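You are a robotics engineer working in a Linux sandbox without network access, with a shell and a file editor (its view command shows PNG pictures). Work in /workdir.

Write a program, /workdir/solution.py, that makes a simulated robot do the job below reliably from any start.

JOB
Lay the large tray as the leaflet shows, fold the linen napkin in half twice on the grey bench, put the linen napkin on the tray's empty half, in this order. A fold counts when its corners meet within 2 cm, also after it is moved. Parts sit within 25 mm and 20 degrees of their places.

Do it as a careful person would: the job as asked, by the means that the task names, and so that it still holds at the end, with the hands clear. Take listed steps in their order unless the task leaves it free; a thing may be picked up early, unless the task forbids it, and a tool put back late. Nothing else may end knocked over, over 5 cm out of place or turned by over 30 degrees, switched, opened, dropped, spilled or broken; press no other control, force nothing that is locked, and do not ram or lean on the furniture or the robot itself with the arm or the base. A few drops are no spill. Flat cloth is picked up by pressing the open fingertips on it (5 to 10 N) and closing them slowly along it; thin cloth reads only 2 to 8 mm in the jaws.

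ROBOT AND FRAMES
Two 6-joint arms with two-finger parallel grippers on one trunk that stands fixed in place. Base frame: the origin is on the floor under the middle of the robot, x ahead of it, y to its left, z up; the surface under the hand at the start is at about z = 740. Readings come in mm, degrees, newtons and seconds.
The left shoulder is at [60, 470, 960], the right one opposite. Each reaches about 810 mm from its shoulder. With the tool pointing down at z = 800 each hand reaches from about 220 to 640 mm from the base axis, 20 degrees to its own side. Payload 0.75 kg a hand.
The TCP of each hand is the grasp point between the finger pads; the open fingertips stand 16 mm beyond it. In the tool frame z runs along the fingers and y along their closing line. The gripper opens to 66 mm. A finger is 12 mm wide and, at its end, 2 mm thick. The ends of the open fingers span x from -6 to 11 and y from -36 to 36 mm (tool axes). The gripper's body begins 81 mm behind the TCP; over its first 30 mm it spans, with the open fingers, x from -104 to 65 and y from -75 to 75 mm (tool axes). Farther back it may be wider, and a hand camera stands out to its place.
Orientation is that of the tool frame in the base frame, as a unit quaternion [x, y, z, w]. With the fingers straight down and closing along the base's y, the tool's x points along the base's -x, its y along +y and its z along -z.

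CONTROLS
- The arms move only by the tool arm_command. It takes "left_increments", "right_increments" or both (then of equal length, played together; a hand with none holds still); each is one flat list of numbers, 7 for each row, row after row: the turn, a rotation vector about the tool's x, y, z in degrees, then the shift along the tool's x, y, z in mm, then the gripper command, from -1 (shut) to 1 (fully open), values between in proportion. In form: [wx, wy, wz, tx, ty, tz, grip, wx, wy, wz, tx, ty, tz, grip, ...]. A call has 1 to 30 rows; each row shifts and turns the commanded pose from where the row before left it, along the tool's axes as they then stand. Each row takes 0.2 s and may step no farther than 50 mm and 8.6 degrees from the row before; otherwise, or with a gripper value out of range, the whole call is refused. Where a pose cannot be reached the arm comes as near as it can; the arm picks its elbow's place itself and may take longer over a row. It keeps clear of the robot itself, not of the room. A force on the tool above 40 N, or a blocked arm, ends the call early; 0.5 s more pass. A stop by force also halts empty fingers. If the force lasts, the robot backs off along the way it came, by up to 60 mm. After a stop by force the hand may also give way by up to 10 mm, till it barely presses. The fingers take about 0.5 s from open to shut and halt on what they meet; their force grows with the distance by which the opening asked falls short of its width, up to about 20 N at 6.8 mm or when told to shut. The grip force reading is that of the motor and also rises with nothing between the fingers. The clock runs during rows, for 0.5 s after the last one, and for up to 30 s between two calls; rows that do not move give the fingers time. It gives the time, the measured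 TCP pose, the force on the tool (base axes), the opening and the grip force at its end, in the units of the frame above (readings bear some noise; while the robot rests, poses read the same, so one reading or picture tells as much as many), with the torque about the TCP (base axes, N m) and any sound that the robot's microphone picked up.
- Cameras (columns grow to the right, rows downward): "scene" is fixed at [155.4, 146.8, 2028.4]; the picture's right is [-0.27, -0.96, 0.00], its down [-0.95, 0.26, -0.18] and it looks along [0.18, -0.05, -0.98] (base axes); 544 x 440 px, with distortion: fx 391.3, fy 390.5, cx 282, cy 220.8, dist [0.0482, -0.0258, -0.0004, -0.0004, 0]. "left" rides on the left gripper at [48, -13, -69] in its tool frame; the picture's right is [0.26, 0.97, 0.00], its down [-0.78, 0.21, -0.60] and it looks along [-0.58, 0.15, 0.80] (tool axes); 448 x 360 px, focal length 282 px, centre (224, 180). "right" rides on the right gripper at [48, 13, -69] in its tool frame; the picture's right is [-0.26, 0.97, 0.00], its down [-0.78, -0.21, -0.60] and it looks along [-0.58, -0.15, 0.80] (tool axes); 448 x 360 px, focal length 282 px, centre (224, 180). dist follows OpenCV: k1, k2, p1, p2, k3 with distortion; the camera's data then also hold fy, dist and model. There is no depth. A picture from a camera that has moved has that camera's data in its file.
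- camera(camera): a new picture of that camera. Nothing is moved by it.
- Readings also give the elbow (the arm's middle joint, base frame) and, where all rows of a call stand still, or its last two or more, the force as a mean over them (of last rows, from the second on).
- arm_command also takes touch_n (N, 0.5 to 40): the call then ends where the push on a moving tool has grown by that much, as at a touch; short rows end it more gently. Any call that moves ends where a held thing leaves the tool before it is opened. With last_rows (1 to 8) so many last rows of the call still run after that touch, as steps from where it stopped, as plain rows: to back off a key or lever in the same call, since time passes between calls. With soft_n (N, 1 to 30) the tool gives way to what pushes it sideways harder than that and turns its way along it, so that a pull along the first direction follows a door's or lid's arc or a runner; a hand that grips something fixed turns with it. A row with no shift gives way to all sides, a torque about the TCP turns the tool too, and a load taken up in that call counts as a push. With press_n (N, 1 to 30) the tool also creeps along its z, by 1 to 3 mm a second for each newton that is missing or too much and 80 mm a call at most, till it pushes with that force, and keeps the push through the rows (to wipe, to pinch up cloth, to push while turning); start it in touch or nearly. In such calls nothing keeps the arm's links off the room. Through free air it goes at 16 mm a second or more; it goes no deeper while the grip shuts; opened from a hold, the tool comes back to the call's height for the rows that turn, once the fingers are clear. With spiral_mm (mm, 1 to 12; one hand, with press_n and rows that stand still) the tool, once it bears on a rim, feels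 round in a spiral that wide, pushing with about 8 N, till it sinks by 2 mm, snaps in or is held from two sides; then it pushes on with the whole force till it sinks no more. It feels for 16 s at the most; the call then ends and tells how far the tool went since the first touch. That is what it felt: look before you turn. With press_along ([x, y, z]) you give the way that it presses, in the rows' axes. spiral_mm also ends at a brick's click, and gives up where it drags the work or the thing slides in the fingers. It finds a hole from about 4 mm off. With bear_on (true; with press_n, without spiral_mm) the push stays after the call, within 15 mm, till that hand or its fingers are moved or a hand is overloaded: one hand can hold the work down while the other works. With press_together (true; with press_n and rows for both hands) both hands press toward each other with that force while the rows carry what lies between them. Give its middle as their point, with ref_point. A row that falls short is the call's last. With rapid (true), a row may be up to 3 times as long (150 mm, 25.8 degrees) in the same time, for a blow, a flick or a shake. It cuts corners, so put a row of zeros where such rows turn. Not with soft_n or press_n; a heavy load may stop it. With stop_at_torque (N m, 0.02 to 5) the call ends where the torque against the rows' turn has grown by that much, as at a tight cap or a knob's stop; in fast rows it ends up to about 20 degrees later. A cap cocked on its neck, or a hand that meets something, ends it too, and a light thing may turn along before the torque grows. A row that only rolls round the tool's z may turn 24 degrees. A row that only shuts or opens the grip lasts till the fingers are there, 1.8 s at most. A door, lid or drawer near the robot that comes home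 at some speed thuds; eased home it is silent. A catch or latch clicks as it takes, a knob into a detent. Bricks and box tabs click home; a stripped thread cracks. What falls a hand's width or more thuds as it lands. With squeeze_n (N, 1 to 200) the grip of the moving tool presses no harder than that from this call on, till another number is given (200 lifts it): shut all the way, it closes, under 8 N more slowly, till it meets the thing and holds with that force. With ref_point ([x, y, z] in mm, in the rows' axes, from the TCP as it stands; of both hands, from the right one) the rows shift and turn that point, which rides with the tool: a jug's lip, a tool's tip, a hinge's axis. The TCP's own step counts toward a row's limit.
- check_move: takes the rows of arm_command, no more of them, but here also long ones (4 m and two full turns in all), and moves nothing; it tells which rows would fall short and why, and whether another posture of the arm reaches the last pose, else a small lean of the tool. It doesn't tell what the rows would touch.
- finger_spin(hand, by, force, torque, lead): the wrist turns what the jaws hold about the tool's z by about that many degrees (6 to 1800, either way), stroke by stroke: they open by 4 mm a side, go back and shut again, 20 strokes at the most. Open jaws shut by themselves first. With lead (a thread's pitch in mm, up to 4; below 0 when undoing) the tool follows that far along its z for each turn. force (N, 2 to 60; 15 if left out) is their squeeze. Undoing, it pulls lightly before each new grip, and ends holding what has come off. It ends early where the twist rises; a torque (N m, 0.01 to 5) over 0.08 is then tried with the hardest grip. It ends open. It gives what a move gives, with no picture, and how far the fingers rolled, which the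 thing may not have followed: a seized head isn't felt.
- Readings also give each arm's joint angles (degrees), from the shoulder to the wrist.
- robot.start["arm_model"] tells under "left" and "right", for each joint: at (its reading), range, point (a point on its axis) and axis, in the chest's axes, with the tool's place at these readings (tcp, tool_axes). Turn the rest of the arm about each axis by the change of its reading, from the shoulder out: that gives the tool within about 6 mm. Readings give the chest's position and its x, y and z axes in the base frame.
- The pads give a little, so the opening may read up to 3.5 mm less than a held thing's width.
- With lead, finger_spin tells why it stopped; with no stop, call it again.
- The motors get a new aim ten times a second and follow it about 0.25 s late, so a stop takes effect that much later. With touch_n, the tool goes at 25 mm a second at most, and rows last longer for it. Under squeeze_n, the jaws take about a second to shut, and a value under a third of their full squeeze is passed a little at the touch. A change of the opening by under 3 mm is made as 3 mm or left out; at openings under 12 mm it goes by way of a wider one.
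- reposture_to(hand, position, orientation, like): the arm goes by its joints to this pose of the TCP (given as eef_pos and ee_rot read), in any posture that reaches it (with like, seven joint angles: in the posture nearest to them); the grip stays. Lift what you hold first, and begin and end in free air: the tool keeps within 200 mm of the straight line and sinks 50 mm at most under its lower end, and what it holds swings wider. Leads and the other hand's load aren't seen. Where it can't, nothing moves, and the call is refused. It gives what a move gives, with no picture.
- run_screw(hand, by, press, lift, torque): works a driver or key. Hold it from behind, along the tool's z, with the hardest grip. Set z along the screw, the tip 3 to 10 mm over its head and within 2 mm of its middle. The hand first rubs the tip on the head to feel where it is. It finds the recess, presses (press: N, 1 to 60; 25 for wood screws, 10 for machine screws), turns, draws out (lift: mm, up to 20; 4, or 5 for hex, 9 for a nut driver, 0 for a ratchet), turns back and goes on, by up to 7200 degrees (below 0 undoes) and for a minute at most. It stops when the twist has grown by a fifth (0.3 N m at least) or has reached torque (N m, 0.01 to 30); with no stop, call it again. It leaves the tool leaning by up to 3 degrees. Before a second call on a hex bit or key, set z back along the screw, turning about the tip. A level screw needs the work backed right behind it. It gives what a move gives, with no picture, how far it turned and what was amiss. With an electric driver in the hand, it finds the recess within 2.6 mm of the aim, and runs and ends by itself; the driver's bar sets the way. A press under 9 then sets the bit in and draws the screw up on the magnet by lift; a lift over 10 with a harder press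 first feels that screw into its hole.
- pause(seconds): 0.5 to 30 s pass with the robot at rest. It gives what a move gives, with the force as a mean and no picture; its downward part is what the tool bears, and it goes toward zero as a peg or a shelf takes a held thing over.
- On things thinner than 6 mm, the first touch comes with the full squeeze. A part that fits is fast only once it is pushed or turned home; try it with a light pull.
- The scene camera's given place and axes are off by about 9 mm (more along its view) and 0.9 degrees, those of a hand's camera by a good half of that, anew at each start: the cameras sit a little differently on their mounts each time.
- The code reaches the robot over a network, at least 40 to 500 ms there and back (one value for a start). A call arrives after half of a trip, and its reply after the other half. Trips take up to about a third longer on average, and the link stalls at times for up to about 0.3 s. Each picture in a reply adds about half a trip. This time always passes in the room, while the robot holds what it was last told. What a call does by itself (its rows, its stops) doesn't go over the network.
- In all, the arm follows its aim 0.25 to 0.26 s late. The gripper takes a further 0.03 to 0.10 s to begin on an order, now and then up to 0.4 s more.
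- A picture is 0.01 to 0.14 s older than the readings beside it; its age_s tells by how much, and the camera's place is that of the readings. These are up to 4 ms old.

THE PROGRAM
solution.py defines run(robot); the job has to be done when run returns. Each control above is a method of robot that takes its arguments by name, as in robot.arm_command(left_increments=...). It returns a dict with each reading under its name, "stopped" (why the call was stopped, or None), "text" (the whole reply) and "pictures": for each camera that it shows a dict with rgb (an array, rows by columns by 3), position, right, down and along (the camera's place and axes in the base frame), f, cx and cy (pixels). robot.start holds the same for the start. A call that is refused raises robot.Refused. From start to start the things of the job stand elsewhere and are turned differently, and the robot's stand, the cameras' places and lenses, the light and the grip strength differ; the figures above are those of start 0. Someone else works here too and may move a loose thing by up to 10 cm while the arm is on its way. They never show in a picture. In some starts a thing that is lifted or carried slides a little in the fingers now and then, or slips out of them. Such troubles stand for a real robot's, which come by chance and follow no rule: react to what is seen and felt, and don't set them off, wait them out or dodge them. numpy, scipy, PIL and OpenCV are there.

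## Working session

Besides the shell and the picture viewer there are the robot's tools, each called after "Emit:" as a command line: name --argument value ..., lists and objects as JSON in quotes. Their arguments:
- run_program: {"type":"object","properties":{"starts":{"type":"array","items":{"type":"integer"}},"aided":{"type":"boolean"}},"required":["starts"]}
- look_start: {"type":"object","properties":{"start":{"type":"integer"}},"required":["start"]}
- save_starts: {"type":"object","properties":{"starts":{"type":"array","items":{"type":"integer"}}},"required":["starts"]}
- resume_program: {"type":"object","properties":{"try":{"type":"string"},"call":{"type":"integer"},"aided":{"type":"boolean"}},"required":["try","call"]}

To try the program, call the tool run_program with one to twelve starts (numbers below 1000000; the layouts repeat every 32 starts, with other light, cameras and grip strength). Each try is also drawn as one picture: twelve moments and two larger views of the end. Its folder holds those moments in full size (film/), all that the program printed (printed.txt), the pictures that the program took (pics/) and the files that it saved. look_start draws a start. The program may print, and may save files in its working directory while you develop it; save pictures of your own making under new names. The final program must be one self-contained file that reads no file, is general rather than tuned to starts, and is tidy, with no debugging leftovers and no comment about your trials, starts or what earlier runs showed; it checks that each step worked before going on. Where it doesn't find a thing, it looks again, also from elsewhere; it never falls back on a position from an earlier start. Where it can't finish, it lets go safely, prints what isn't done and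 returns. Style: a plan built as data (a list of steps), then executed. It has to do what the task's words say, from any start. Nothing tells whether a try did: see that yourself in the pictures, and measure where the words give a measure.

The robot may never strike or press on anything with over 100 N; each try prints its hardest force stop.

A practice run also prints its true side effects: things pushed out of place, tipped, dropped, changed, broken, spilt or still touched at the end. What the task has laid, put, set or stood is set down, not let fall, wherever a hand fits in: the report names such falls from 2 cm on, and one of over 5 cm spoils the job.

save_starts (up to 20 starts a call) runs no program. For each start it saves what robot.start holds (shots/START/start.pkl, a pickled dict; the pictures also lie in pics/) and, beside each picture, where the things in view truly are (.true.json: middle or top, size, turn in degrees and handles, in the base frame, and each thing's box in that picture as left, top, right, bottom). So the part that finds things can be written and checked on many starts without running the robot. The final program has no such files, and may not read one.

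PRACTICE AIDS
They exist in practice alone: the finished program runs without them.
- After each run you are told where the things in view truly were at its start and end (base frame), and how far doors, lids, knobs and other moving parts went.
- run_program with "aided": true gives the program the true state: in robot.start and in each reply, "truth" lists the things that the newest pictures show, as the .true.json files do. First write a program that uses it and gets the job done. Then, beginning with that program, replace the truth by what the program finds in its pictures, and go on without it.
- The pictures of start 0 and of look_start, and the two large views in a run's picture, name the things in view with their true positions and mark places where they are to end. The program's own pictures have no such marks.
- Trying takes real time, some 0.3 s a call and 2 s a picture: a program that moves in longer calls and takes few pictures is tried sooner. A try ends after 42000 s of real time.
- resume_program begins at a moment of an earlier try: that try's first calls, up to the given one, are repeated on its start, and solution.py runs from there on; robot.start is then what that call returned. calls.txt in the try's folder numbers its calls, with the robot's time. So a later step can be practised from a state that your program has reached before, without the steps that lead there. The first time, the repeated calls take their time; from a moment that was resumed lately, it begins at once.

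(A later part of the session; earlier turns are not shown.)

```bash
cd /workdir && wc -l src/*.py && cat mk.sh exp.py && cat src/a_base.py
```

```text
  365 src/a_base.py
  104 src/b_see.py
  232 src/c_things.py
  218 src/d_table.py
  139 src/e_dishes.py
  266 src/f_cloth.py
   72 src/f_zdev.py
  101 src/g_plan.py
 1497 total
#!/bin/bash
# mk.sh [exp.py]  -> solution.py with logging;  mk.sh final -> tidy file
cd /workdir
if [ "$1" = final ]; then cat $(ls src/*.py | grep -v zdev) | grep -v '# dev$' > solution.py
else cat src/*.py ${1:-/dev/null} > solution.py; fi
python3 -c "import ast;ast.parse(open('solution.py').read())"
def vary(k): VARIANT.update(inset=(13, 16)[k % 2], lean=(1.5, 3.5)[k // 2 % 2])
import copy

import cv2
import numpy as np
from scipy import ndimage
from scipy.optimize import least_squares
from scipy.spatial.distance import pdist
from scipy.spatial.transform import Rotation

X, Y, Z = np.eye(3)
BENCH_Z = 740.0
NAPKIN_SIDE = 280.0
TIP = 16.0
FRICTION = np.array([0.15, 0.9, 0.42, 0.15, 0.2, 0.12])
STIFFNESS = np.array([2.5, 3.4, 4.8, 2.0, 3.0, 2.0])
ENOUGH = 9.0


class Trouble(Exception):
    """A step cannot go on as planned."""


def vec(*values):
    return np.array(values, float)


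def unit(v):
    return v / np.linalg.norm(v, axis=-1, keepdims=True)


def spin(axis, degrees):
    """Rotation matrices about a unit axis; both may be arrays."""
    cross = np.cross(np.eye(3), axis[..., None, :])
    angle = np.radians(degrees)[..., None, None]
    return np.eye(3) + np.sin(angle) * cross + (1 - np.cos(angle)) * (cross @ cross)


def turn(rotation_vector):
    return Rotation.from_rotvec(np.radians(rotation_vector)).as_matrix()


def turn_of(matrix):
    return np.degrees(Rotation.from_matrix(matrix).as_rotvec())


def heading(v):
    return np.degrees(np.arctan2(v[..., 1], v[..., 0]))


def polar(degrees):
    a = np.radians(degrees)
    return np.stack([np.cos(a), np.sin(a), np.zeros_like(a)], -1)


def wrap(degrees, period=360.0):
    return (degrees + period / 2) % period - period / 2


def at_height(point, z):
    return point * (X + Y) + Z * z


def gap(a, b):
    """Distance as seen from above."""
    return np.linalg.norm((a - b)[..., :2], axis=-1)


def tool(yaw, pitch=0.0, roll=0.0):
    """Fingers down, swung by pitch toward the heading yaw, then rolled about themselves."""
    return spin(Z, yaw) @ spin(Y, 180 - pitch) @ spin(Z, roll)


def combos(*ranges):
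    """Every combination of the values, as one flat array for each range."""
    return [v.ravel() for v in np.meshgrid(*[np.array(r, float) for r in ranges], indexing="ij")]


def row_count(start, end, step, swing):
    shift, angle = np.linalg.norm(end[0] - start[0]), np.linalg.norm(turn_of(start[1].T @ end[1]))
    return int(np.ceil(max(shift / step, angle / swing, 1)))


def between(start, end, count):
    """Evenly spaced poses after the start, up to the end."""
    whole = turn_of(start[1].T @ end[1])
    return [(start[0] + (end[0] - start[0]) * t, start[1] @ turn(whole * t)) for t in np.arange(1, count + 1) / count]


class View:
    """A picture together with its camera's lens and place."""

    def __init__(self, picture):
        self.rgb = np.asarray(picture["rgb"], np.float32)
        self.origin = np.array(picture["position"], float)
        u, _, vt = np.linalg.svd(np.column_stack([picture["right"], picture["down"], picture["along"]]))
        self.axes = u @ vt
        self.lens = np.array([[picture["f"], 0, picture["cx"] - 0.5],
                              [0, picture.get("fy", picture["f"]), picture["cy"] - 0.5], [0, 0, 1.0]])
        self.distortion = np.array(picture.get("dist", np.zeros(5)), float)
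        self.colours = colours(self.rgb)

    def placed(self, origin, axes):
        view = copy.copy(self)
        view.origin, view.axes = origin, axes
        return view

    def shifted(self, change):
        return self.placed(self.origin + change[:3], turn(change[3:6]) @ self.axes)

    def project(self, points):
        q = (points - self.origin) @ self.axes
        depth = np.maximum(q[..., 2], 1.0)
        x, y = q[..., 0] / depth, q[..., 1] / depth
        k1, k2, p1, p2, k3 = self.distortion
        r = np.minimum(x * x + y * y, 1.5)
        scale = 1 + r * (k1 + r * (k2 + r * k3))
        u = x * scale + 2 * p1 * x * y + p2 * (r + 2 * x * x)
        v = y * scale + 2 * p2 * x * y + p1 * (r + 2 * y * y)
        return np.stack([u, v], -1) * self.lens.diagonal()[:2] + self.lens[:2, 2]

    def rays(self, pixels):
        pixels = np.asarray(pixels, float)
        flat = cv2.undistortPoints(pixels.reshape(-1, 1, 2), self.lens, self.distortion).reshape(pixels.shape)
        return np.concatenate([flat, np.ones(pixels.shape[:-1] + (1,))], -1) @ self.axes.T

    def onto(self, pixels, z):
        rays = self.rays(pixels)
        return self.origin + rays * ((z - self.origin[2]) / rays[..., 2:])


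def sample(image, pixels):
    """The image's values at the pixels; NaN outside of it."""
    flat = np.clip(pixels, -9999, 9999).astype(np.float32).reshape(-1, 1, 2)
    values = [cv2.remap(image.astype(np.float32), part, None, cv2.INTER_LINEAR, borderValue=(np.nan,) * 3)
              for part in np.array_split(flat, len(flat) // 30000 + 1)]
    return np.concatenate(values).reshape(pixels.shape[:-1] + image.shape[2:])


class Block:
    """An upright box with rounded corners that the hands keep away from."""

    def __init__(self, centre, yaw, size, top, radius=0.0, hollow=False):
        self.centre, self.axes, self.top, self.radius = centre, spin(Z, yaw), top, radius
        self.half, self.hollow = np.array(size) / 2 - radius, hollow

    def beside(self, points):
        """Distance as seen from above; below 0 inside."""
        dx, dy = points[..., 0] - self.centre[0], points[..., 1] - self.centre[1]
        u, v = (np.abs(dx * self.axes[0, k] + dy * self.axes[1, k]) - self.half[k] for k in (0, 1))
        return np.sqrt(np.maximum(u, 0) ** 2 + np.maximum(v, 0) ** 2) + np.minimum(np.maximum(u, v), 0) - self.radius

    def distance(self, points):
        return np.maximum(self.beside(points), points[..., 2] - self.top)


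PLATFORM = Block(vec(-115, 0, 0), 0, (600, 1300), 842)


def hull(position, axes, opening=66.0):
    """Points on the outside of a hand: both fingers first, then the body, the camera and the wrist."""
    fingers = [(x * (1 + back / 50), side * (opening / 2 + 3 + min(back / 2, 40)), TIP - back)
               for back in (0, 20, 45, 70) for x in (-6, 11) for side in (-1, 1)]
    rail = [(x, y, z) for x in (-30, 30) for y in (-75, -40, 0, 40, 75) for z in (-81, -115)]
    cameras = [(x, y, z) for x, front in ((65, -62), (-65, -81), (-104, -81)) for y in (-30, 0, 30) for z in (front, -140)]
    wrist = [(x, y, -200) for x in (-45, 45) for y in (-45, 45)]
    return position[..., None, :] + np.array(fingers + rail + cameras + wrist) @ np.swapaxes(axes, -1, -2)


def clearance(position, axes, blocks, opening=66.0):
    """How near a hand at these poses comes to the blocks; the fingers may reach the bench and into hollow blocks."""
    points = hull(position, axes, opening)
    middle, lowest = points.mean(-2), points[..., 2].min(-1)
    gaps = np.array(points[..., 16:, 2].min(-1) - BENCH_Z)
    for block in (PLATFORM, *blocks):
        near = (block.beside(middle) < 200) & (lowest < block.top + 40)
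        gaps[near] = np.minimum(gaps[near], block.distance(points[near][:, 16 * block.hollow:]).min(-1))
    return gaps


def ease(arm, position, axes, blocks, opening=66.0):
    """How comfortably poses are reached, in degrees of slack or halves of millimetres of spare room."""
    return np.minimum(arm.slack(position, axes), clearance(position, axes, blocks, opening) / 2)


class Arm:
    """One arm: its kinematics, its calibration, what it was told and what it reads."""

    def __init__(self, name, start):
        self.name = name
        self.side = 1.0 if name == "left" else -1.0
        model = start["arm_model"][name]
        points = np.array(model["point"])
        self.shoulder = points[1] + start["chest position"]
        upper = points[3] - points[1]
        self.upper = np.linalg.norm(upper)
        self.forearm = np.linalg.norm(points[5] - points[3])
        self.hand = np.linalg.norm(model["tcp"] - points[5])
        self.bend = np.degrees(np.arctan2(upper @ np.cross(model["axis"][1], Z), upper[2])) - model["at"][1]
        self.limits = np.delete(model["range"], 2, axis=0)
        self.errors, self.lean, self.push = np.zeros(12), np.zeros(6), 0.0
        self.read(start)
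        self.aim, self.grip = self.reading, 1.0
        camera = View(start["pictures"][name])
        self.mount = self.reading[1].T @ (camera.origin - self.reading[0]), self.reading[1].T @ camera.axes

    def read(self, reply):
        name = self.name
        self.reading = np.array(reply[name + "_eef_pos"], float), Rotation.from_quat(reply[name + "_ee_rot"]).as_matrix()
        self.angles = np.delete(reply[name + "_joint angles"], 2)
        self.width, self.grip_force = reply[name + "_width"], reply[name + "_finger_force"]
        self.force = np.array(reply.get(name + "_mean force", reply[name + "_contact_force"]))

    def pose_at(self, q):
        """The tool's position and axes at these joint angles."""
        q = np.moveaxis(q, -1, 0)
        swing = spin(Z, -self.side * q[0])
        upper, forearm = swing @ spin(Y, q[1] + self.bend), swing @ spin(Y, q[1] + q[2])
        axes = forearm @ spin(Z, -self.side * q[3]) @ spin(Y, q[4]) @ spin(Z, -self.side * q[5])
        return self.shoulder + upper[..., 2] * self.upper + forearm[..., 2] * self.forearm + axes[..., 2] * self.hand, axes

    def joints(self, position, axes):
        """Joint angles for tool poses; too far away, those of the arm stretched out toward them."""
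        wrist = position - self.hand * axes[..., 2] - self.shoulder
        span, swing = np.linalg.norm(wrist, axis=-1), heading(wrist)
        lean = np.degrees(np.arccos(wrist[..., 2] / span))

        def corner(near, far):
            return np.degrees(np.arccos(np.clip((near ** 2 + span ** 2 - far ** 2) / (2 * near * span), -1, 1)))
        up, fore = lean - corner(self.upper, self.forearm), lean + corner(self.forearm, self.upper)
        m = np.swapaxes(spin(Z, swing) @ spin(Y, fore), -1, -2) @ axes
        pitch = np.degrees(np.arccos(np.clip(m[..., 2, 2], -1, 1)))
        roll = heading(m[..., 2, :] * vec(-1, 1, 0))
        return np.stack([-self.side * swing, up - self.bend, fore - up + self.bend,
                         -self.side * heading(m[..., 2]), pitch, -self.side * roll], -1)

    def slack(self, position, axes):
        """Degrees left to the nearest joint limit or singular posture at these poses; below 0 out of reach."""
        q = self.joints(position, axes) - self.errors[:6]
        singular = np.stack([(q[..., 2] - self.bend - 12) / 2, q[..., 4] - 8, 120 - abs(q[..., 3])], -1)
        return np.concatenate([q - self.limits[:, 0], self.limits[:, 1] - q, singular], -1).min(-1)

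    def corrected(self, pose, q, offsets):
        """The pose to which the joint offsets move a pose that is read at the angles q."""
        p0, axes0 = self.pose_at(q)
        p1, axes1 = self.pose_at(q + offsets)
        return pose[0] + p1 - p0, axes1 @ axes0.T @ pose[1]

    @property
    def pose(self):
        """Where the tool really is."""
        return self.corrected(self.reading, self.angles, self.errors[:6])

    def aim_for(self, q):
        """The aim that brings the joints to rest at the readings q, against their friction, pushing down as set."""
        levers = (self.pose_at(q)[0] - self.pose_at(q + np.eye(6))[0])[:, 2] / np.radians(1000)
        return self.pose_at(q + self.lean * FRICTION + self.push * levers / STIFFNESS)

    def aims_along(self, poses):
        """The present aim, then those that take the tool through the poses."""
        aims, before = [self.aim], self.joints(*self.reading)
        for pose in poses:
            q = self.joints(*pose) - self.errors[:6]
            self.lean = np.clip(self.lean + wrap(q - before) / 0.15, -1, 1)
            aims.append(self.aim_for(q))
            before = q
        return aims

    def settle(self):
        """Reckons the present aim from where the arm has come to rest."""
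        self.aim = self.aim_for(self.joints(*self.reading))

    def mounted(self, view, errors):
        """The view of the hand's camera in the tool frame."""
        return view.placed(self.mount[0] + errors[6:9], turn(errors[9:12]) @ self.mount[1])

    def calibrated(self, view, q, errors):
        """The view of the hand's camera, put where it really was."""
        axes = view.axes @ self.mount[1].T
        position, axes = self.corrected((view.origin - axes @ self.mount[0], axes), q, errors[:6])
        view = self.mounted(view, errors)
        return view.placed(position + axes @ view.origin, axes @ view.axes)


class Rig:
    """Both arms and the cameras, driven in calibrated base coordinates."""

    def __init__(self, robot):
        self.robot = robot
        self.left, self.right = Arm("left", robot.start), Arm("right", robot.start)
        self.arms = self.left, self.right
        self.scene_error = np.zeros(6)
        self.reply = robot.start  # dev

    def other(self, arm):
        return self.left if arm is self.right else self.right

    def send(self, rows, **options):
        """Plays rows of (position, axes, grip) as the arms' aims; returns why it stopped, if it did."""
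        for first in range(0, len(next(iter(rows.values()))), 30):
            increments = {}
            for arm, poses in rows.items():
                numbers = []
                for position, axes, grip in poses[first:first + 30]:
                    numbers += [*turn_of(arm.aim[1].T @ axes), *(arm.aim[1].T @ (position - arm.aim[0])), grip]
                    arm.aim, arm.grip = (position, axes), grip
                increments[arm.name + "_increments"] = [round(float(n), 5) for n in numbers]
            reply = self.robot.arm_command(**increments, **options)
            self.reply = reply  # dev
            for arm in self.arms:
                arm.read(reply)
            if reply["stopped"]:
                for arm in rows:
                    arm.aim = arm.reading
                return reply["stopped"]
        return None

    def follow(self, paths, step=30.0, swing=6.0, rest=1, touching=False, **options):
        """Moves the arms together through their lists of (position, axes), at most step mm and swing degrees a row."""
        poses = {arm: [arm.pose] for arm in paths}
        for k in range(len(next(iter(paths.values())))):
            legs = {arm: (poses[arm][-1], path[k]) for arm, path in paths.items()}
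            count = max(row_count(*leg, step, swing) for leg in legs.values())
            for arm, leg in legs.items():
                poses[arm] += between(*leg, count)
        aims = {arm: arm.aims_along(poses[arm][1:]) for arm in paths}
        rows = {arm: [] for arm in paths}
        for k in range(1, len(next(iter(aims.values())))):
            count = max(row_count(aims[arm][k - 1], aims[arm][k], 48, 8.3) for arm in paths)
            for arm in paths:
                rows[arm] += [(*pose, arm.grip) for pose in between(aims[arm][k - 1], aims[arm][k], count)]
        stopped = self.send({arm: rows[arm] + rows[arm][-1:] * rest for arm in paths}, **options)
        if rest and not touching:
            for arm in paths:
                arm.settle()
        return stopped

    def move(self, arm, position, axes=None, **options):
        return self.follow({arm: [(position, arm.pose[1] if axes is None else axes)]}, **options)

    def travel(self, goals, blocks=(), rest=1):
        """Swings the hands through free air to these poses, arching over what is in the way."""
        t = np.linspace(0, 1, 13)[1:, None]
        arches = np.sqrt(4 * t * (1 - t)) * vec(0, -1, 0, 0, 0, 0) * vec(0, 6, 12, 20, 30)[:, None, None]
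        paths = {}
        for arm, goal in goals.items():
            start, end = arm.joints(*arm.pose), arm.joints(*goal)
            positions, axes = arm.pose_at(start + (end - start) * t + arches)
            room = np.minimum(clearance(positions, axes, blocks), positions[..., 2] - BENCH_Z - TIP)[:, :-1].min(1)
            best = np.argmax(np.minimum(room, 35) - np.arange(len(room)))
            paths[arm] = list(zip(positions[best], axes[best]))
        return self.follow(paths, step=45.0, swing=8.0, rest=rest)

    def jaws(self, arms, *widths, rest=2, **options):
        """Takes the fingers through these openings in mm, one a row."""
        grips = [np.clip(width / 33.0 - 1, -1, 1) for width in (*widths, *widths[-1:] * rest)]
        return self.send({arm: [(*arm.aim, grip) for grip in grips] for arm in arms}, **options)

    def picture(self, name):
        return View(self.robot.camera(camera=name)["pictures"][name])

    def look(self, arm=None):
        """A new calibrated view from a hand's camera, or from the scene camera."""
        if arm is None:
            return self.picture("scene").shifted(self.scene_error)
        return arm.calibrated(self.picture(arm.name), arm.angles, arm.errors)
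```

```bash
cd /workdir && cat src/f_cloth.py src/f_zdev.py
```

```text
def tip_pose(point, axes):
    """The tool pose that puts the fingertips' lowest corners on cloth lying at the point."""
    corner = np.clip(axes[..., 2, :1] * -60, -6, 6)
    return point - axes[..., 0] * corner - axes[..., 2] * (TIP + 1.5), axes


def tip_of(pose):
    return pose[0] - tip_pose(np.zeros(3), pose[1])[0]


def leaning(direction, degrees):
    """The turn that moves a hand's body toward the direction."""
    return spin(np.cross(Z, direction), degrees)


def press(rig, poses, force):
    """Presses the fingertips on at the poses, tilted just as these say."""
    for push in (1.0, force):
        for arm in poses:
            arm.push = push
        rig.follow({arm: [pose] for arm, pose in poses.items()}, step=3, touching=True)
    for _ in range(3):
        tilts = {arm: np.degrees(axes[2, 1] - arm.pose[1][2, 1]) for arm, (_, axes) in poses.items()}
        note("tilts", np.array(list(tilts.values())).round(2).tolist())  # dev
        if max(map(abs, tilts.values())) < 0.25:
            break
        rows = {}
        for arm, tilt in tilts.items():
            position, axes = arm.aim
            turned = leaning(unit(at_height(axes[:, 1], 0)), -tilt - 0.1 * np.sign(tilt) if abs(tilt) > 0.15 else 0) @ axes
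            rows[arm] = [(position + (axes - turned)[:, 2] * TIP, turned, arm.grip)] * 2
        rig.send(rows)


def close_slowly(rig, poses, opening, drift):
    """Shuts the pressed fingers; the hands drift by this vector for each millimetre that they close."""
    widths, rows = (opening, *np.arange(opening - 4, 12, -4), 0, 0, 0), {}
    for arm, (position, axes) in poses.items():
        pressed, first, *aims = arm.aims_along([(position + drift * (opening - width), axes) for width in widths])
        rows[arm] = [(pressed[0] + aim[0] - first[0], pressed[1] @ first[1].T @ aim[1], width / 33 - 1) for aim, width in zip(aims, widths[1:])]
    return rig.send(rows)


def pinch(rig, poses, opening, force, drift):
    """Presses the open fingertips on the cloth and closes them slowly along it; tells whether all hands hold it."""
    for arm in poses:
        arm.grip = opening / 33 - 1
    for height, step in ((30, 20), (12, 8), (5, 5)):
        rig.follow({arm: [(p + Z * height, axes)] for arm, (p, axes) in poses.items()}, step=step)
    note("above", *[(tip_of(arm.pose) - tip_of(pose)) for arm, pose in poses.items()])  # dev
    for _ in range(3):
        press(rig, poses, force)
        before = {arm: arm.pose for arm in poses}  # dev
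        if not close_slowly(rig, poses, opening, drift):
            break
        closed = opening - min(arm.width for arm in poses)
        poses, opening = {arm: (p + drift * closed, axes) for arm, (p, axes) in poses.items()}, opening - closed
        for arm in poses:
            arm.grip = opening / 33 - 1
    note_pinch(rig, poses, before)  # dev
    for arm in poses:
        arm.push = 0.0
    return all(0.7 < arm.width < 10 for arm in poses)


def give_up_pinch(rig, arms):
    poses = {arm: arm.pose for arm in arms}
    rig.follow({arm: [(p + Z * 5, axes)] for arm, (p, axes) in poses.items()}, step=5)
    rig.jaws(poses, 16)
    rig.follow({arm: [(p + Z * 80 + Y * arm.side * 30, axes)] for arm, (p, axes) in poses.items()}, step=12)


def hover(table, poses, sure):
    """Takes the hands over their poses on the napkin and corrects these by what each one sees; None if it has moved."""
    rig, napkin = table.rig, table.napkin
    table.park(*[arm for arm in rig.arms if arm not in poses])
    for arm in sorted(poses, key=lambda arm: gap(arm.pose[0], napkin.centre)):
        position, axes = poses[arm]
        backward = unit(at_height(axes[:, 0], 0))
        shifts = np.linspace(1, 0, 8)[:, None] * np.clip(100 - (position - napkin.centre) @ backward, 0, 70)
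        spots, arm.grip = position + Z * 130 + backward * shifts, 1.0
        rig.travel({arm: (spots[np.minimum(arm.slack(spots, axes), 2).argmax()], axes)}, table.blocks(), rest=3)
    corrected = {}
    for arm, (position, axes) in poses.items():
        TAG[0] = "hover napkin"  # dev
        tip = tip_of((position, axes))
        seen = napkin.as_seen(rig.look(arm), tip)
        if seen is None and not sure:
            return None
        corrected[arm] = position if seen is None else position + seen - tip, axes
    return corrected


class Fold:
    """A fold that both hands make: they pinch up its line near both ends, let the halves hang and lay them down."""

    force, drift = 11, np.zeros(3)

    def __init__(self, half, inset, opening, biases, glide, low, taut, lays):
        self.half, self.inset, self.opening, self.biases = half, inset, opening, biases
        self.glide, self.low, self.taut = glide, low, taut
        self.lays = np.transpose(combos(*lays))
        self.ridge = opening / 2
        self.drop = NAPKIN_SIDE / 2 - self.ridge - 5
        self.run = self.drop - 30 + glide
        pitches = np.arange(-8.0, 49, 4)
        self.pitches = pitches[hull(*tip_pose(np.zeros(3), tool(0, pitches)))[..., 0].max(-1) < half - 6]

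    def pose(self, arm, middle, angle, pitch, lean=0.0, half=None):
        """A hand's pose at its end of the line, which runs from the right hand toward angle."""
        axes = spin(polar(angle), lean) @ tool(angle + 90 + 90 * arm.side, pitch)
        return tip_pose(middle + polar(angle) * (half or self.half) * arm.side, axes)

    def eases(self, arm, middles, angles, leans, blocks):
        """The ease of each line (first axis) with each pitch (second) and lean (third)."""
        pose = self.pose(arm, middles[:, None, None], angles[:, None, None], self.pitches[:, None], leans)
        return ease(arm, *pose, blocks, self.opening / 2)

    def prospect(self, rig, middles, creases, blocks):
        """How easily both hands would pinch napkins with these middles whose creases lie toward these headings."""
        return np.min([self.eases(arm, middles, creases + 180, vec(0), blocks).max((1, 2)) for arm in rig.arms], axis=0)

    def plan(self, table, following):
        """Sets the line, chooses where to lay the fold down with an eye on the following step, and each hand's tilts."""
        rig, corners, blocks = table.rig, table.napkin.corners, table.blocks()
        self.angle = heading(corners[0] - corners[1] + corners[3] - corners[2]) + 90
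        self.middle = at_height(corners[:2].mean(0), BENCH_Z) - polar(self.angle) * (self.inset + self.half)
        ends, aheads = at_height(self.lays, BENCH_Z), polar(self.lays[:, 2])
        area = np.stack([ends + aheads * forward + np.cross(Z, aheads) * side * (self.half + 16)
                         for forward in np.linspace(15 - self.run, self.ridge + 10, 4) for side in np.linspace(-1, 1, 7)], 1)
        free = np.min([area[..., 0] - table.front + 8] + [block.beside(area) for block in blocks], axis=(0, 2)) > 8
        if not free.any():
            raise Trouble("there is no room to lay the napkin down")
        ends, aheads = ends[free], aheads[free]
        angles, tops = wrap(heading(aheads), 180) + 90, ends - aheads * self.run + Z * (self.drop + 12)
        leans = np.arange(-30.0, 31, 10)
        signed = leans * np.sign(aheads[:, :1])
        worst = np.minimum(following.prospect(rig, ends - aheads * (NAPKIN_SIDE / 4 - self.ridge), heading(aheads), blocks), ENOUGH)
        score, choices, index = 0, {}, np.arange(len(ends))
        for arm in rig.arms:
            high = self.eases(arm, tops, angles, signed[:, None], blocks) + 4
            low = np.minimum(*(self.eases(arm, ends + aheads * k + Z * 5, angles, signed[:, None], blocks) for k in (0, self.ridge + 10))) + 4
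            first = self.eases(arm, self.middle[None], vec(self.angle), vec(0), blocks)
            each = np.minimum(np.minimum(first, high.max(-1, keepdims=True)), np.minimum(low, ENOUGH))
            liking = np.minimum(leans, 21) / 10 - np.abs(self.pitches[:, None] - 14) / 30
            pitch, lean = np.unravel_index((each + liking).reshape(len(ends), -1).argmax(1), liking.shape)
            start = (np.minimum(high[index, pitch], ENOUGH) + leans / 10).argmax(1)
            choices[arm] = np.c_[self.pitches[pitch], signed[index, start], signed[index, lean]]
            worst, score = np.minimum(worst, each[index, pitch, lean]), score + liking[pitch, lean] + leans[start] / 15
        best = np.argmax(worst + score)
        note("plan fold", self.middle, self.angle, "to", ends[best], angles[best], *[choices[arm][best] for arm in rig.arms], "ease", worst[best])  # dev
        if worst[best] < 0:
            raise Trouble("the hands cannot fold the napkin from where it lies")
        self.top, self.end, self.end_angle, self.ahead = tops[best], ends[best], angles[best], aheads[best]
        self.hands = {arm: choices[arm][best] for arm in rig.arms}
        upper_half = spin(Z, self.angle - self.end_angle) @ -self.ahead
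        return {arm: self.pose(arm, self.middle + upper_half * bias, self.angle, self.hands[arm][0]) for arm, bias in zip(rig.arms, self.biases)}

    def run_through(self, rig, napkin):
        """With the line pinched, lifts it till the halves hang, trails them down on the bench and lets go."""
        tips = [tip_of(arm.pose) for arm in rig.arms]
        middle, half = at_height(np.mean(tips, axis=0), BENCH_Z), gap(*tips) / 2 + self.taut
        angle, up = self.angle + wrap(heading(tips[0] - tips[1]) - self.angle), at_height(middle, self.top[2])
        top, end, ahead, last = self.top, self.end, self.ahead, self.end_angle

        def go(keys, half=half, **options):
            """The stage of a key (middle, angle, stage) runs from 0 at the pinch over 1 at the top to 2 at the end."""
            return rig.follow({arm: [self.pose(arm, middle, angle, pitch, np.interp(stage, (0, 1, 2), (0, high, low)), half)
                                     for middle, angle, stage in keys] for arm, (pitch, high, low) in self.hands.items()}, **options)
        go([(middle + Z * 25, angle, 0)], step=10)
        note("REL up", *[a.width for a in rig.arms], rig.reply["stopped"])  # dev
        if min(arm.width for arm in rig.arms) < 0.7:
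            go([(middle + Z * 5, angle, 0)], step=10)
            rig.jaws(rig.arms, 16)
            go([(middle + Z * 80, angle, 0)], half + 30, step=12)
            return False
        go([(up + (top - up) * t, angle + (last - angle) * t, t) for t in np.linspace(0, 1, 7)], step=18, swing=5, rest=3)
        snap(rig, "hang", "right"); note("REL hang", *[a.width for a in rig.arms], rig.reply["stopped"])  # dev
        go([(top + ahead * self.glide - Z * 32, last, 1.3), (top + ahead * (self.glide + 35) - Z * 66, last, 1.6),
            (end - ahead * 8 + Z * (self.low + 5), last, 2), (end + Z * self.low, last, 2)], step=14)
        note("REL laid", *[a.width for a in rig.arms], rig.reply["stopped"]); snap(rig, "laid", "right"); cloth(rig, "laid")  # dev
        rig.jaws(rig.arms, 14)
        go([(end + ahead * (self.ridge + 10) + Z * z, last, 2) for z in (self.low, 40)], step=10, rest=0)
        go([(end + ahead * (self.ridge + 10) + Z * 100, last, 2)], max(half, 100), step=20, rest=0)
        napkin.folds += 1
        napkin.centre, napkin.yaw = end - ahead * (NAPKIN_SIDE / 4 - self.ridge), heading(ahead) + 90 * (2 - napkin.folds)
        return True


class Drag:
    """One hand draws the folded napkin along by its closed corner, so that the layers stay together.

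    One fingertip pins all layers down while the other one ploughs the crease up against it."""

    opening, force, depth, aside = 44, 5, 34, 22

    @staticmethod
    def poses(points, yaws, sides, pitches, leans):
        return tip_pose(points, leaning(polar(yaws), leans) @ tool(yaws + sides, pitches))

    def prospect(self, rig, middles, creases, blocks):
        """How easily a hand would take napkins with these middles whose second creases lie toward these headings."""
        grips = middles + spin(Z, creases) @ vec(50, self.aside - 62, 0)
        sides, pitches = combos((-90, 90), range(-8, 41, 8))
        return np.max([ease(arm, *self.poses(grips[:, None], creases[:, None], sides, pitches, 4), blocks, 30).max(1)
                       for arm in rig.arms], axis=0)

    @staticmethod
    def track(napkin, grip, goal, arrival):
        """Points for the fingertips that leave the napkin's middle at the goal, and its heading at each of them."""
        lead, first = gap(grip, napkin.centre), heading(grip - napkin.centre)
        t = np.linspace(0, 1, 49)[:, None]
        goal = goal - polar(arrival) * 10
        end, span = goal + polar(arrival) * lead, gap(goal, napkin.centre)
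        for _ in range(3):
            marks = grip, grip + polar(first) * span * 0.15, end - polar(arrival) * span * 0.6, end
            points = sum(mark * share for mark, share in zip(marks, ((1 - t) ** 3, 3 * t * (1 - t) ** 2, 3 * t * t * (1 - t), t ** 3)))
            middles = [napkin.centre]
            for point in points[1:]:
                middles.append(point + polar(heading(middles[-1] - point)) * lead)
            end = end + at_height(goal - middles[-1], 0)
        turns = np.unwrap(heading(points - middles), period=360) - first
        left = np.cumsum(gap(points[1:], points[:-1])[::-1])[::-1]
        points[:, 2] = np.minimum(grip[2] + (left[0] - np.r_[left, 0]) * 0.8, goal[2] + np.minimum(6 + np.r_[left, 0] * 0.6, 32))
        return points[::4], napkin.yaw + turns[::4]

    def plan(self, table, goal):
        napkin, corners, blocks = table.napkin, table.napkin.corners, table.blocks()
        outward = polar(napkin.yaw)
        grip = corners[3] + unit(corners[0] - corners[3]) * self.aside - outward * self.depth
        grip[2] = table.level(napkin, napkin.centre) + 2
        sides, first, last, lean = combos((-90, 90), range(-32, 41, 8), range(-32, 41, 8), (10, 20, 30))
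        options = []
        for askew in (0, -15, 15, -30, 30):
            points, yaws = self.track(napkin, grip, goal, table.tray.yaw - 55 + askew)
            t = np.linspace(0, 1, len(points))[:, None]
            pitches, leans = first + (last - first) * t, np.interp(t, (0, 0.2), (VARIANT["lean"], 10)) + (lean - 10) * t
            poses = self.poses(points[:, None], yaws[:, None], sides, pitches, leans)
            start = poses[0][0] + outward * self.opening / 2, poses[1][0]
            for arm in table.rig.arms:
                smooth = np.abs(np.diff(arm.joints(*poses), axis=0)).max((0, 2)) < 90
                eases = np.where(smooth, np.minimum(ease(arm, *poses, blocks, 30).min(0), ease(arm, *start, blocks)), -99)
                merits = np.minimum(eases, 6) - np.abs(pitches - 8).mean(0) / 30 + lean / 15 - abs(askew) / 5
                best = merits.argmax()
                options.append((merits[best], eases[best], arm, list(zip(poses[0][:, best], poses[1][:, best])), yaws[-1]))
                if arm.side < 0 and not askew: note("option", askew, arm.name, eases[best], sides[best], first[best], last[best], lean[best], yaws[-1])  # dev
        _, easiest, self.arm, self.path, self.yaw = max(options, key=lambda option: option[0])
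        note("option taken", self.arm.name, easiest, self.yaw)  # dev
        if easiest < 0:
            raise Trouble("no hand can draw the napkin onto the tray")
        self.goal, self.drift = goal, -outward * VARIANT["drift"]
        return {self.arm: (self.path[0][0] + outward * self.opening / 2, self.path[0][1])}

    def run_through(self, rig, napkin):
        arm, (position, axes) = self.arm, self.path[-1]
        stopped = rig.follow({arm: self.path[1:]}, step=16)
        note("REL drawn", arm.width, stopped); snap(rig, "drawn", arm.name); cloth(rig, "drawn")  # dev
        held = arm.width > 0.7 and not stopped
        position, axes = (position, axes) if held else arm.pose
        rig.jaws([arm], 14)
        rig.follow({arm: [(position + polar(self.yaw) * 24 + Z * z, axes) for z in (2, 80)]}, step=10)
        if held:
            napkin.centre, napkin.yaw = self.goal, self.yaw
        return held


import pickle, traceback
np.set_printoptions(precision=1, suppress=True, linewidth=220)
LOG = []; NOTES = []; TAG = ['']; VARIANT = dict(inset=13, lean=2, drift=0.55); A = np.array
def note(*a):
    NOTES.append(' '.join(str(round(float(x), 2)) if isinstance(x, (float, np.floating)) else str(x).replace('np.float64', '') for x in a))
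def thing(truth, name):
    return next((t for t in truth or [] if t['name'] == name), None)
def _picture(self, name):
    r = self.robot.camera(camera=name); pic = r['pictures'][name]; self.truth = r.get('truth')
    LOG.append(dict(tag=TAG[0], cam=name, pic=pic, truth=self.truth, t=r.get('time_s'), scene_error=self.scene_error.copy(), arms={a.name: copy.deepcopy(a.__dict__) for a in self.arms}))
    note('pic', len(LOG) - 1, name, TAG[0], r.get('time_s'))
    return View(pic)
Rig.picture = _picture
def snap(rig, tag, *cams):
    TAG[0] = tag
    for c in cams: rig.picture(c)
    TAG[0] = ''
def show(rig, tag, *arms):
    for a in arms:
        note(f"{tag} {a.name[0]} t={rig.reply['time_s']} pos {a.pose[0]} lag {a.aim[0] - a.reading[0]} {turn_of(a.aim[1] @ a.reading[1].T)} F {a.force} w {a.width} g {rig.reply[a.name + '_finger_force']} stop {rig.reply['stopped']}")
def dev(main):
    def run(robot):
        try: main(robot)
        except Exception: NOTES.append(traceback.format_exc()); print('CRASH', traceback.format_exc()[-300:])
        pickle.dump(LOG, open('log.pkl', 'wb')); pickle.dump(CALLS, open('calls.pkl', 'wb')); open('notes.txt', 'w').write('\n'.join(NOTES) + '\n')
    return run
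def cloth(rig, tag=''):
    t = thing(rig.truth, 'linen napkin')
    if t:
        c = np.array(t['own_corners']); note('  napkin', tag, c.astype(int).tolist(), t['top_z'], t['lies_open'], np.array(t['corners'])[:, :2].astype(int).tolist()); return c
NAMES = {'tray': 'large wooden tray', 'saucer': 'green saucer', 'cup': 'green cup', 'napkin': 'linen napkin'}
def true_place(truth, name):
    t = thing(truth, NAMES.get(name, name))
    if not t: return None
    c, yaw = A(t['centre']), t.get('yaw', 0.); standing = name == 'sugar sachet' and 80 < t['tilt'] < 100
    if name == 'cup': c = c - polar(yaw) * 16.5
    elif name not in ('saucer', 'napkin'): yaw += 90
    return at_height(c, 740 if standing or name == 'napkin' else t['foot_top_z'][0]), yaw, standing
def report(table, th):
    p = true_place(table.rig.truth, th.name)
    if p: note('ERR', th.name, th.centre - p[0], round(wrap(th.yaw - p[1], th.symmetry)) if th.name not in ('saucer', 'napkin') else '')
    if th.name == 'napkin': cloth(table.rig, 'seen')
def note_pinch(rig, poses, before):
    for arm, pose in poses.items():
        across = pose[1][:, 1] * np.sign(pose[1][:, 1] @ (pose[0] - arm.shoulder))
        note("REL pinch", arm.name[0], "level", *[round(np.degrees(p[1][:, 1] @ across * p[1][2, 1]), 1) for p in (before[arm], arm.pose)], "shift", *[round((tip_of(p) - tip_of(pose)) @ across, 1) for p in (before[arm], arm.pose)], "z", round(tip_of(before[arm])[2] - 740, 1), "F", round(arm.force[2]), "w", arm.width, rig.reply["stopped"])
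def begin(table):
    k = int(abs(table.rig.robot.start['pictures']['scene']['position'][0] * 10)); vary(k); note('VARIANT', VARIANT)
def vary(k): pass
def done(table, name):
    extra = ''
    if 'napkin' in name and 'calib' not in name:
        t = thing(table.rig.truth, 'linen napkin')
        if t:
            c = A(t['own_corners']); d = np.linalg.norm(c[:, None] - c, axis=2)
            extra = np.sort(d, 1)[:, 1].round().tolist() if table.napkin.folds == 1 else round(d.max())
    note('RESULT', name, table.rig.reply['time_s'], extra)
CALLS = []
_send = Rig.send
def _logged(self, rows, **options):
    before = {a.name: a.aim for a in self.arms}; out = _send(self, rows, **options)
    CALLS.append(dict(tag=TAG[0], options=options, reply={k: v for k, v in self.reply.items() if k not in ('pictures', 'text', 'truth')}, arms={a.name: copy.deepcopy(a.__dict__) for a in self.arms}, moved=[a.name for a in rows]))
    if out and 'touch_n' not in options: note('STOP', self.reply['time_s'], out, [(a.name, a.pose[0].round().tolist(), a.force.round().tolist()) for a in rows])
    return out
Rig.send = _logged
def close_up(table):
    napkin = table.napkin
    if napkin.folds == 2:
        TAG[0] = 'close up'
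        table.look_at(napkin.centre * 0.5 + napkin.corners[1] * 0.5, 210, 0, -10); TAG[0] = ''
```

```bash
cd /workdir && cat src/g_plan.py
```

```text
def take_napkin(table, action, aim):
    """Pinches the napkin where the action's plan says, looking again and trying again where that is needed."""
    rig, napkin, opening, doubted = table.rig, table.napkin, action.opening, None
    for _ in range(6):
        poses = hover(table, action.plan(table, aim), doubted is not None and gap(doubted, napkin.centre) < 4)
        doubted = None if poses else napkin.centre
        if poses:
            held = pinch(rig, poses, opening, action.force, action.drift)
            snap(rig, "pinch", *[arm.name for arm in poses]); cloth(rig, "pinch")  # dev
            if not held:
                give_up_pinch(rig, poses)
            elif action.run_through(rig, napkin):
                return table.locate(napkin)
            opening = max(opening, 56)
        table.locate(napkin)
    raise Trouble("the napkin cannot be picked up")


def fold(table, action, following):
    table.locate(table.napkin)
    take_napkin(table, action, following)
    close_up(table)  # dev


def put_napkin(table, action, right, back):
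    table.locate(table.tray)
    table.locate(table.napkin)
    goal = table.tray.spot(right, back)
    take_napkin(table, action, goal)
    note("RESULT carry", table.napkin.centre - goal, table.napkin.yaw)  # dev
    if gap(table.napkin.centre, goal) > 25:
        raise Trouble("the napkin lies off the middle of the tray's empty half")


def saucer_place(table):
    return table.tray.spot(88, 39), 0


def cup_place(table):
    """The cup stands in the saucer's well with its handle toward the robot."""
    return table.saucer.centre + Z * 4, table.tray.yaw + 180


def sachet_place(table):
    """The sachet goes a little farther forward where the saucer would leave no room for a finger."""
    spot, backward = table.tray.spot(86, -79), polar(table.tray.yaw)
    return spot - backward * np.clip(117 - (table.saucer.centre - spot) @ backward, 0, 10), table.tray.yaw + 90


def make_plan(table):
    """The job as a list of steps: what each does in words, its function and what that is given."""
    saucer, cup, sachet = (table.saucer, saucer_place), (table.cup, cup_place), (table.sachet, sachet_place)
    first = Fold(half=124, inset=16, opening=40, biases=(2, 1.5), glide=60, low=7, taut=1,
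                 lays=(range(360, 461, 20), range(-120, 161, 20), (-115, -105, -95, -85, -75, -65)))
    second = Fold(half=48, inset=VARIANT["inset"], opening=54, biases=(4.2, 2.4), glide=100, low=13, taut=2,
                  lays=(range(380, 501, 15), range(-60, 161, 20), (-15, 0, 15)))
    drag = Drag()
    return [
        ("calibrate the arms and the cameras", calibrate),
        ("find the things on the bench", survey),
        ("set the saucer on the tray", lay, saucer),
        ("set the cup on the saucer", lay, saucer, cup),
        ("lay the sugar sachet in front of the saucer", lay, saucer, cup, sachet),
        ("fold the napkin in half", fold, first, second),
        ("fold the napkin in half again", fold, second, drag),
        ("put the napkin on the tray's empty half", put_napkin, drag, -83, 0),
    ]


def let_go_safely(table):
    """Sets down whatever a hand still holds and takes both hands clear."""
    rig = table.rig
    for arm in rig.arms:
        arm.push = 0.0
        position, axes = arm.pose
        if arm.grip < -0.9 and arm.width > 0.7:
            lower(rig, arm, (at_height(position, BENCH_Z + 25), axes), 8)
            rig.jaws([arm], arm.width + 12, squeeze_n=200)
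        if position[2] < BENCH_Z + 120:
            rig.move(arm, at_height(arm.pose[0], BENCH_Z + 140), step=15)
    table.park(*rig.arms)


@dev  # dev
def run(robot):
    table = Table(Rig(robot))
    begin(table)  # dev
    plan = make_plan(table)
    for index, (name, step, *details) in enumerate(plan):
        try:
            step(table, *details)
            done(table, name)  # dev
        except (Trouble, robot.Refused) as reason:
            print(f"Could not {name}: {reason}.")
            print("Not done:", "; ".join(entry[0] for entry in plan[index:]) + ".")
            note("TROUBLE", name, reason)  # dev
            break
    let_go_safely(table)
    snap(table.rig, "final", "scene")  # dev
```

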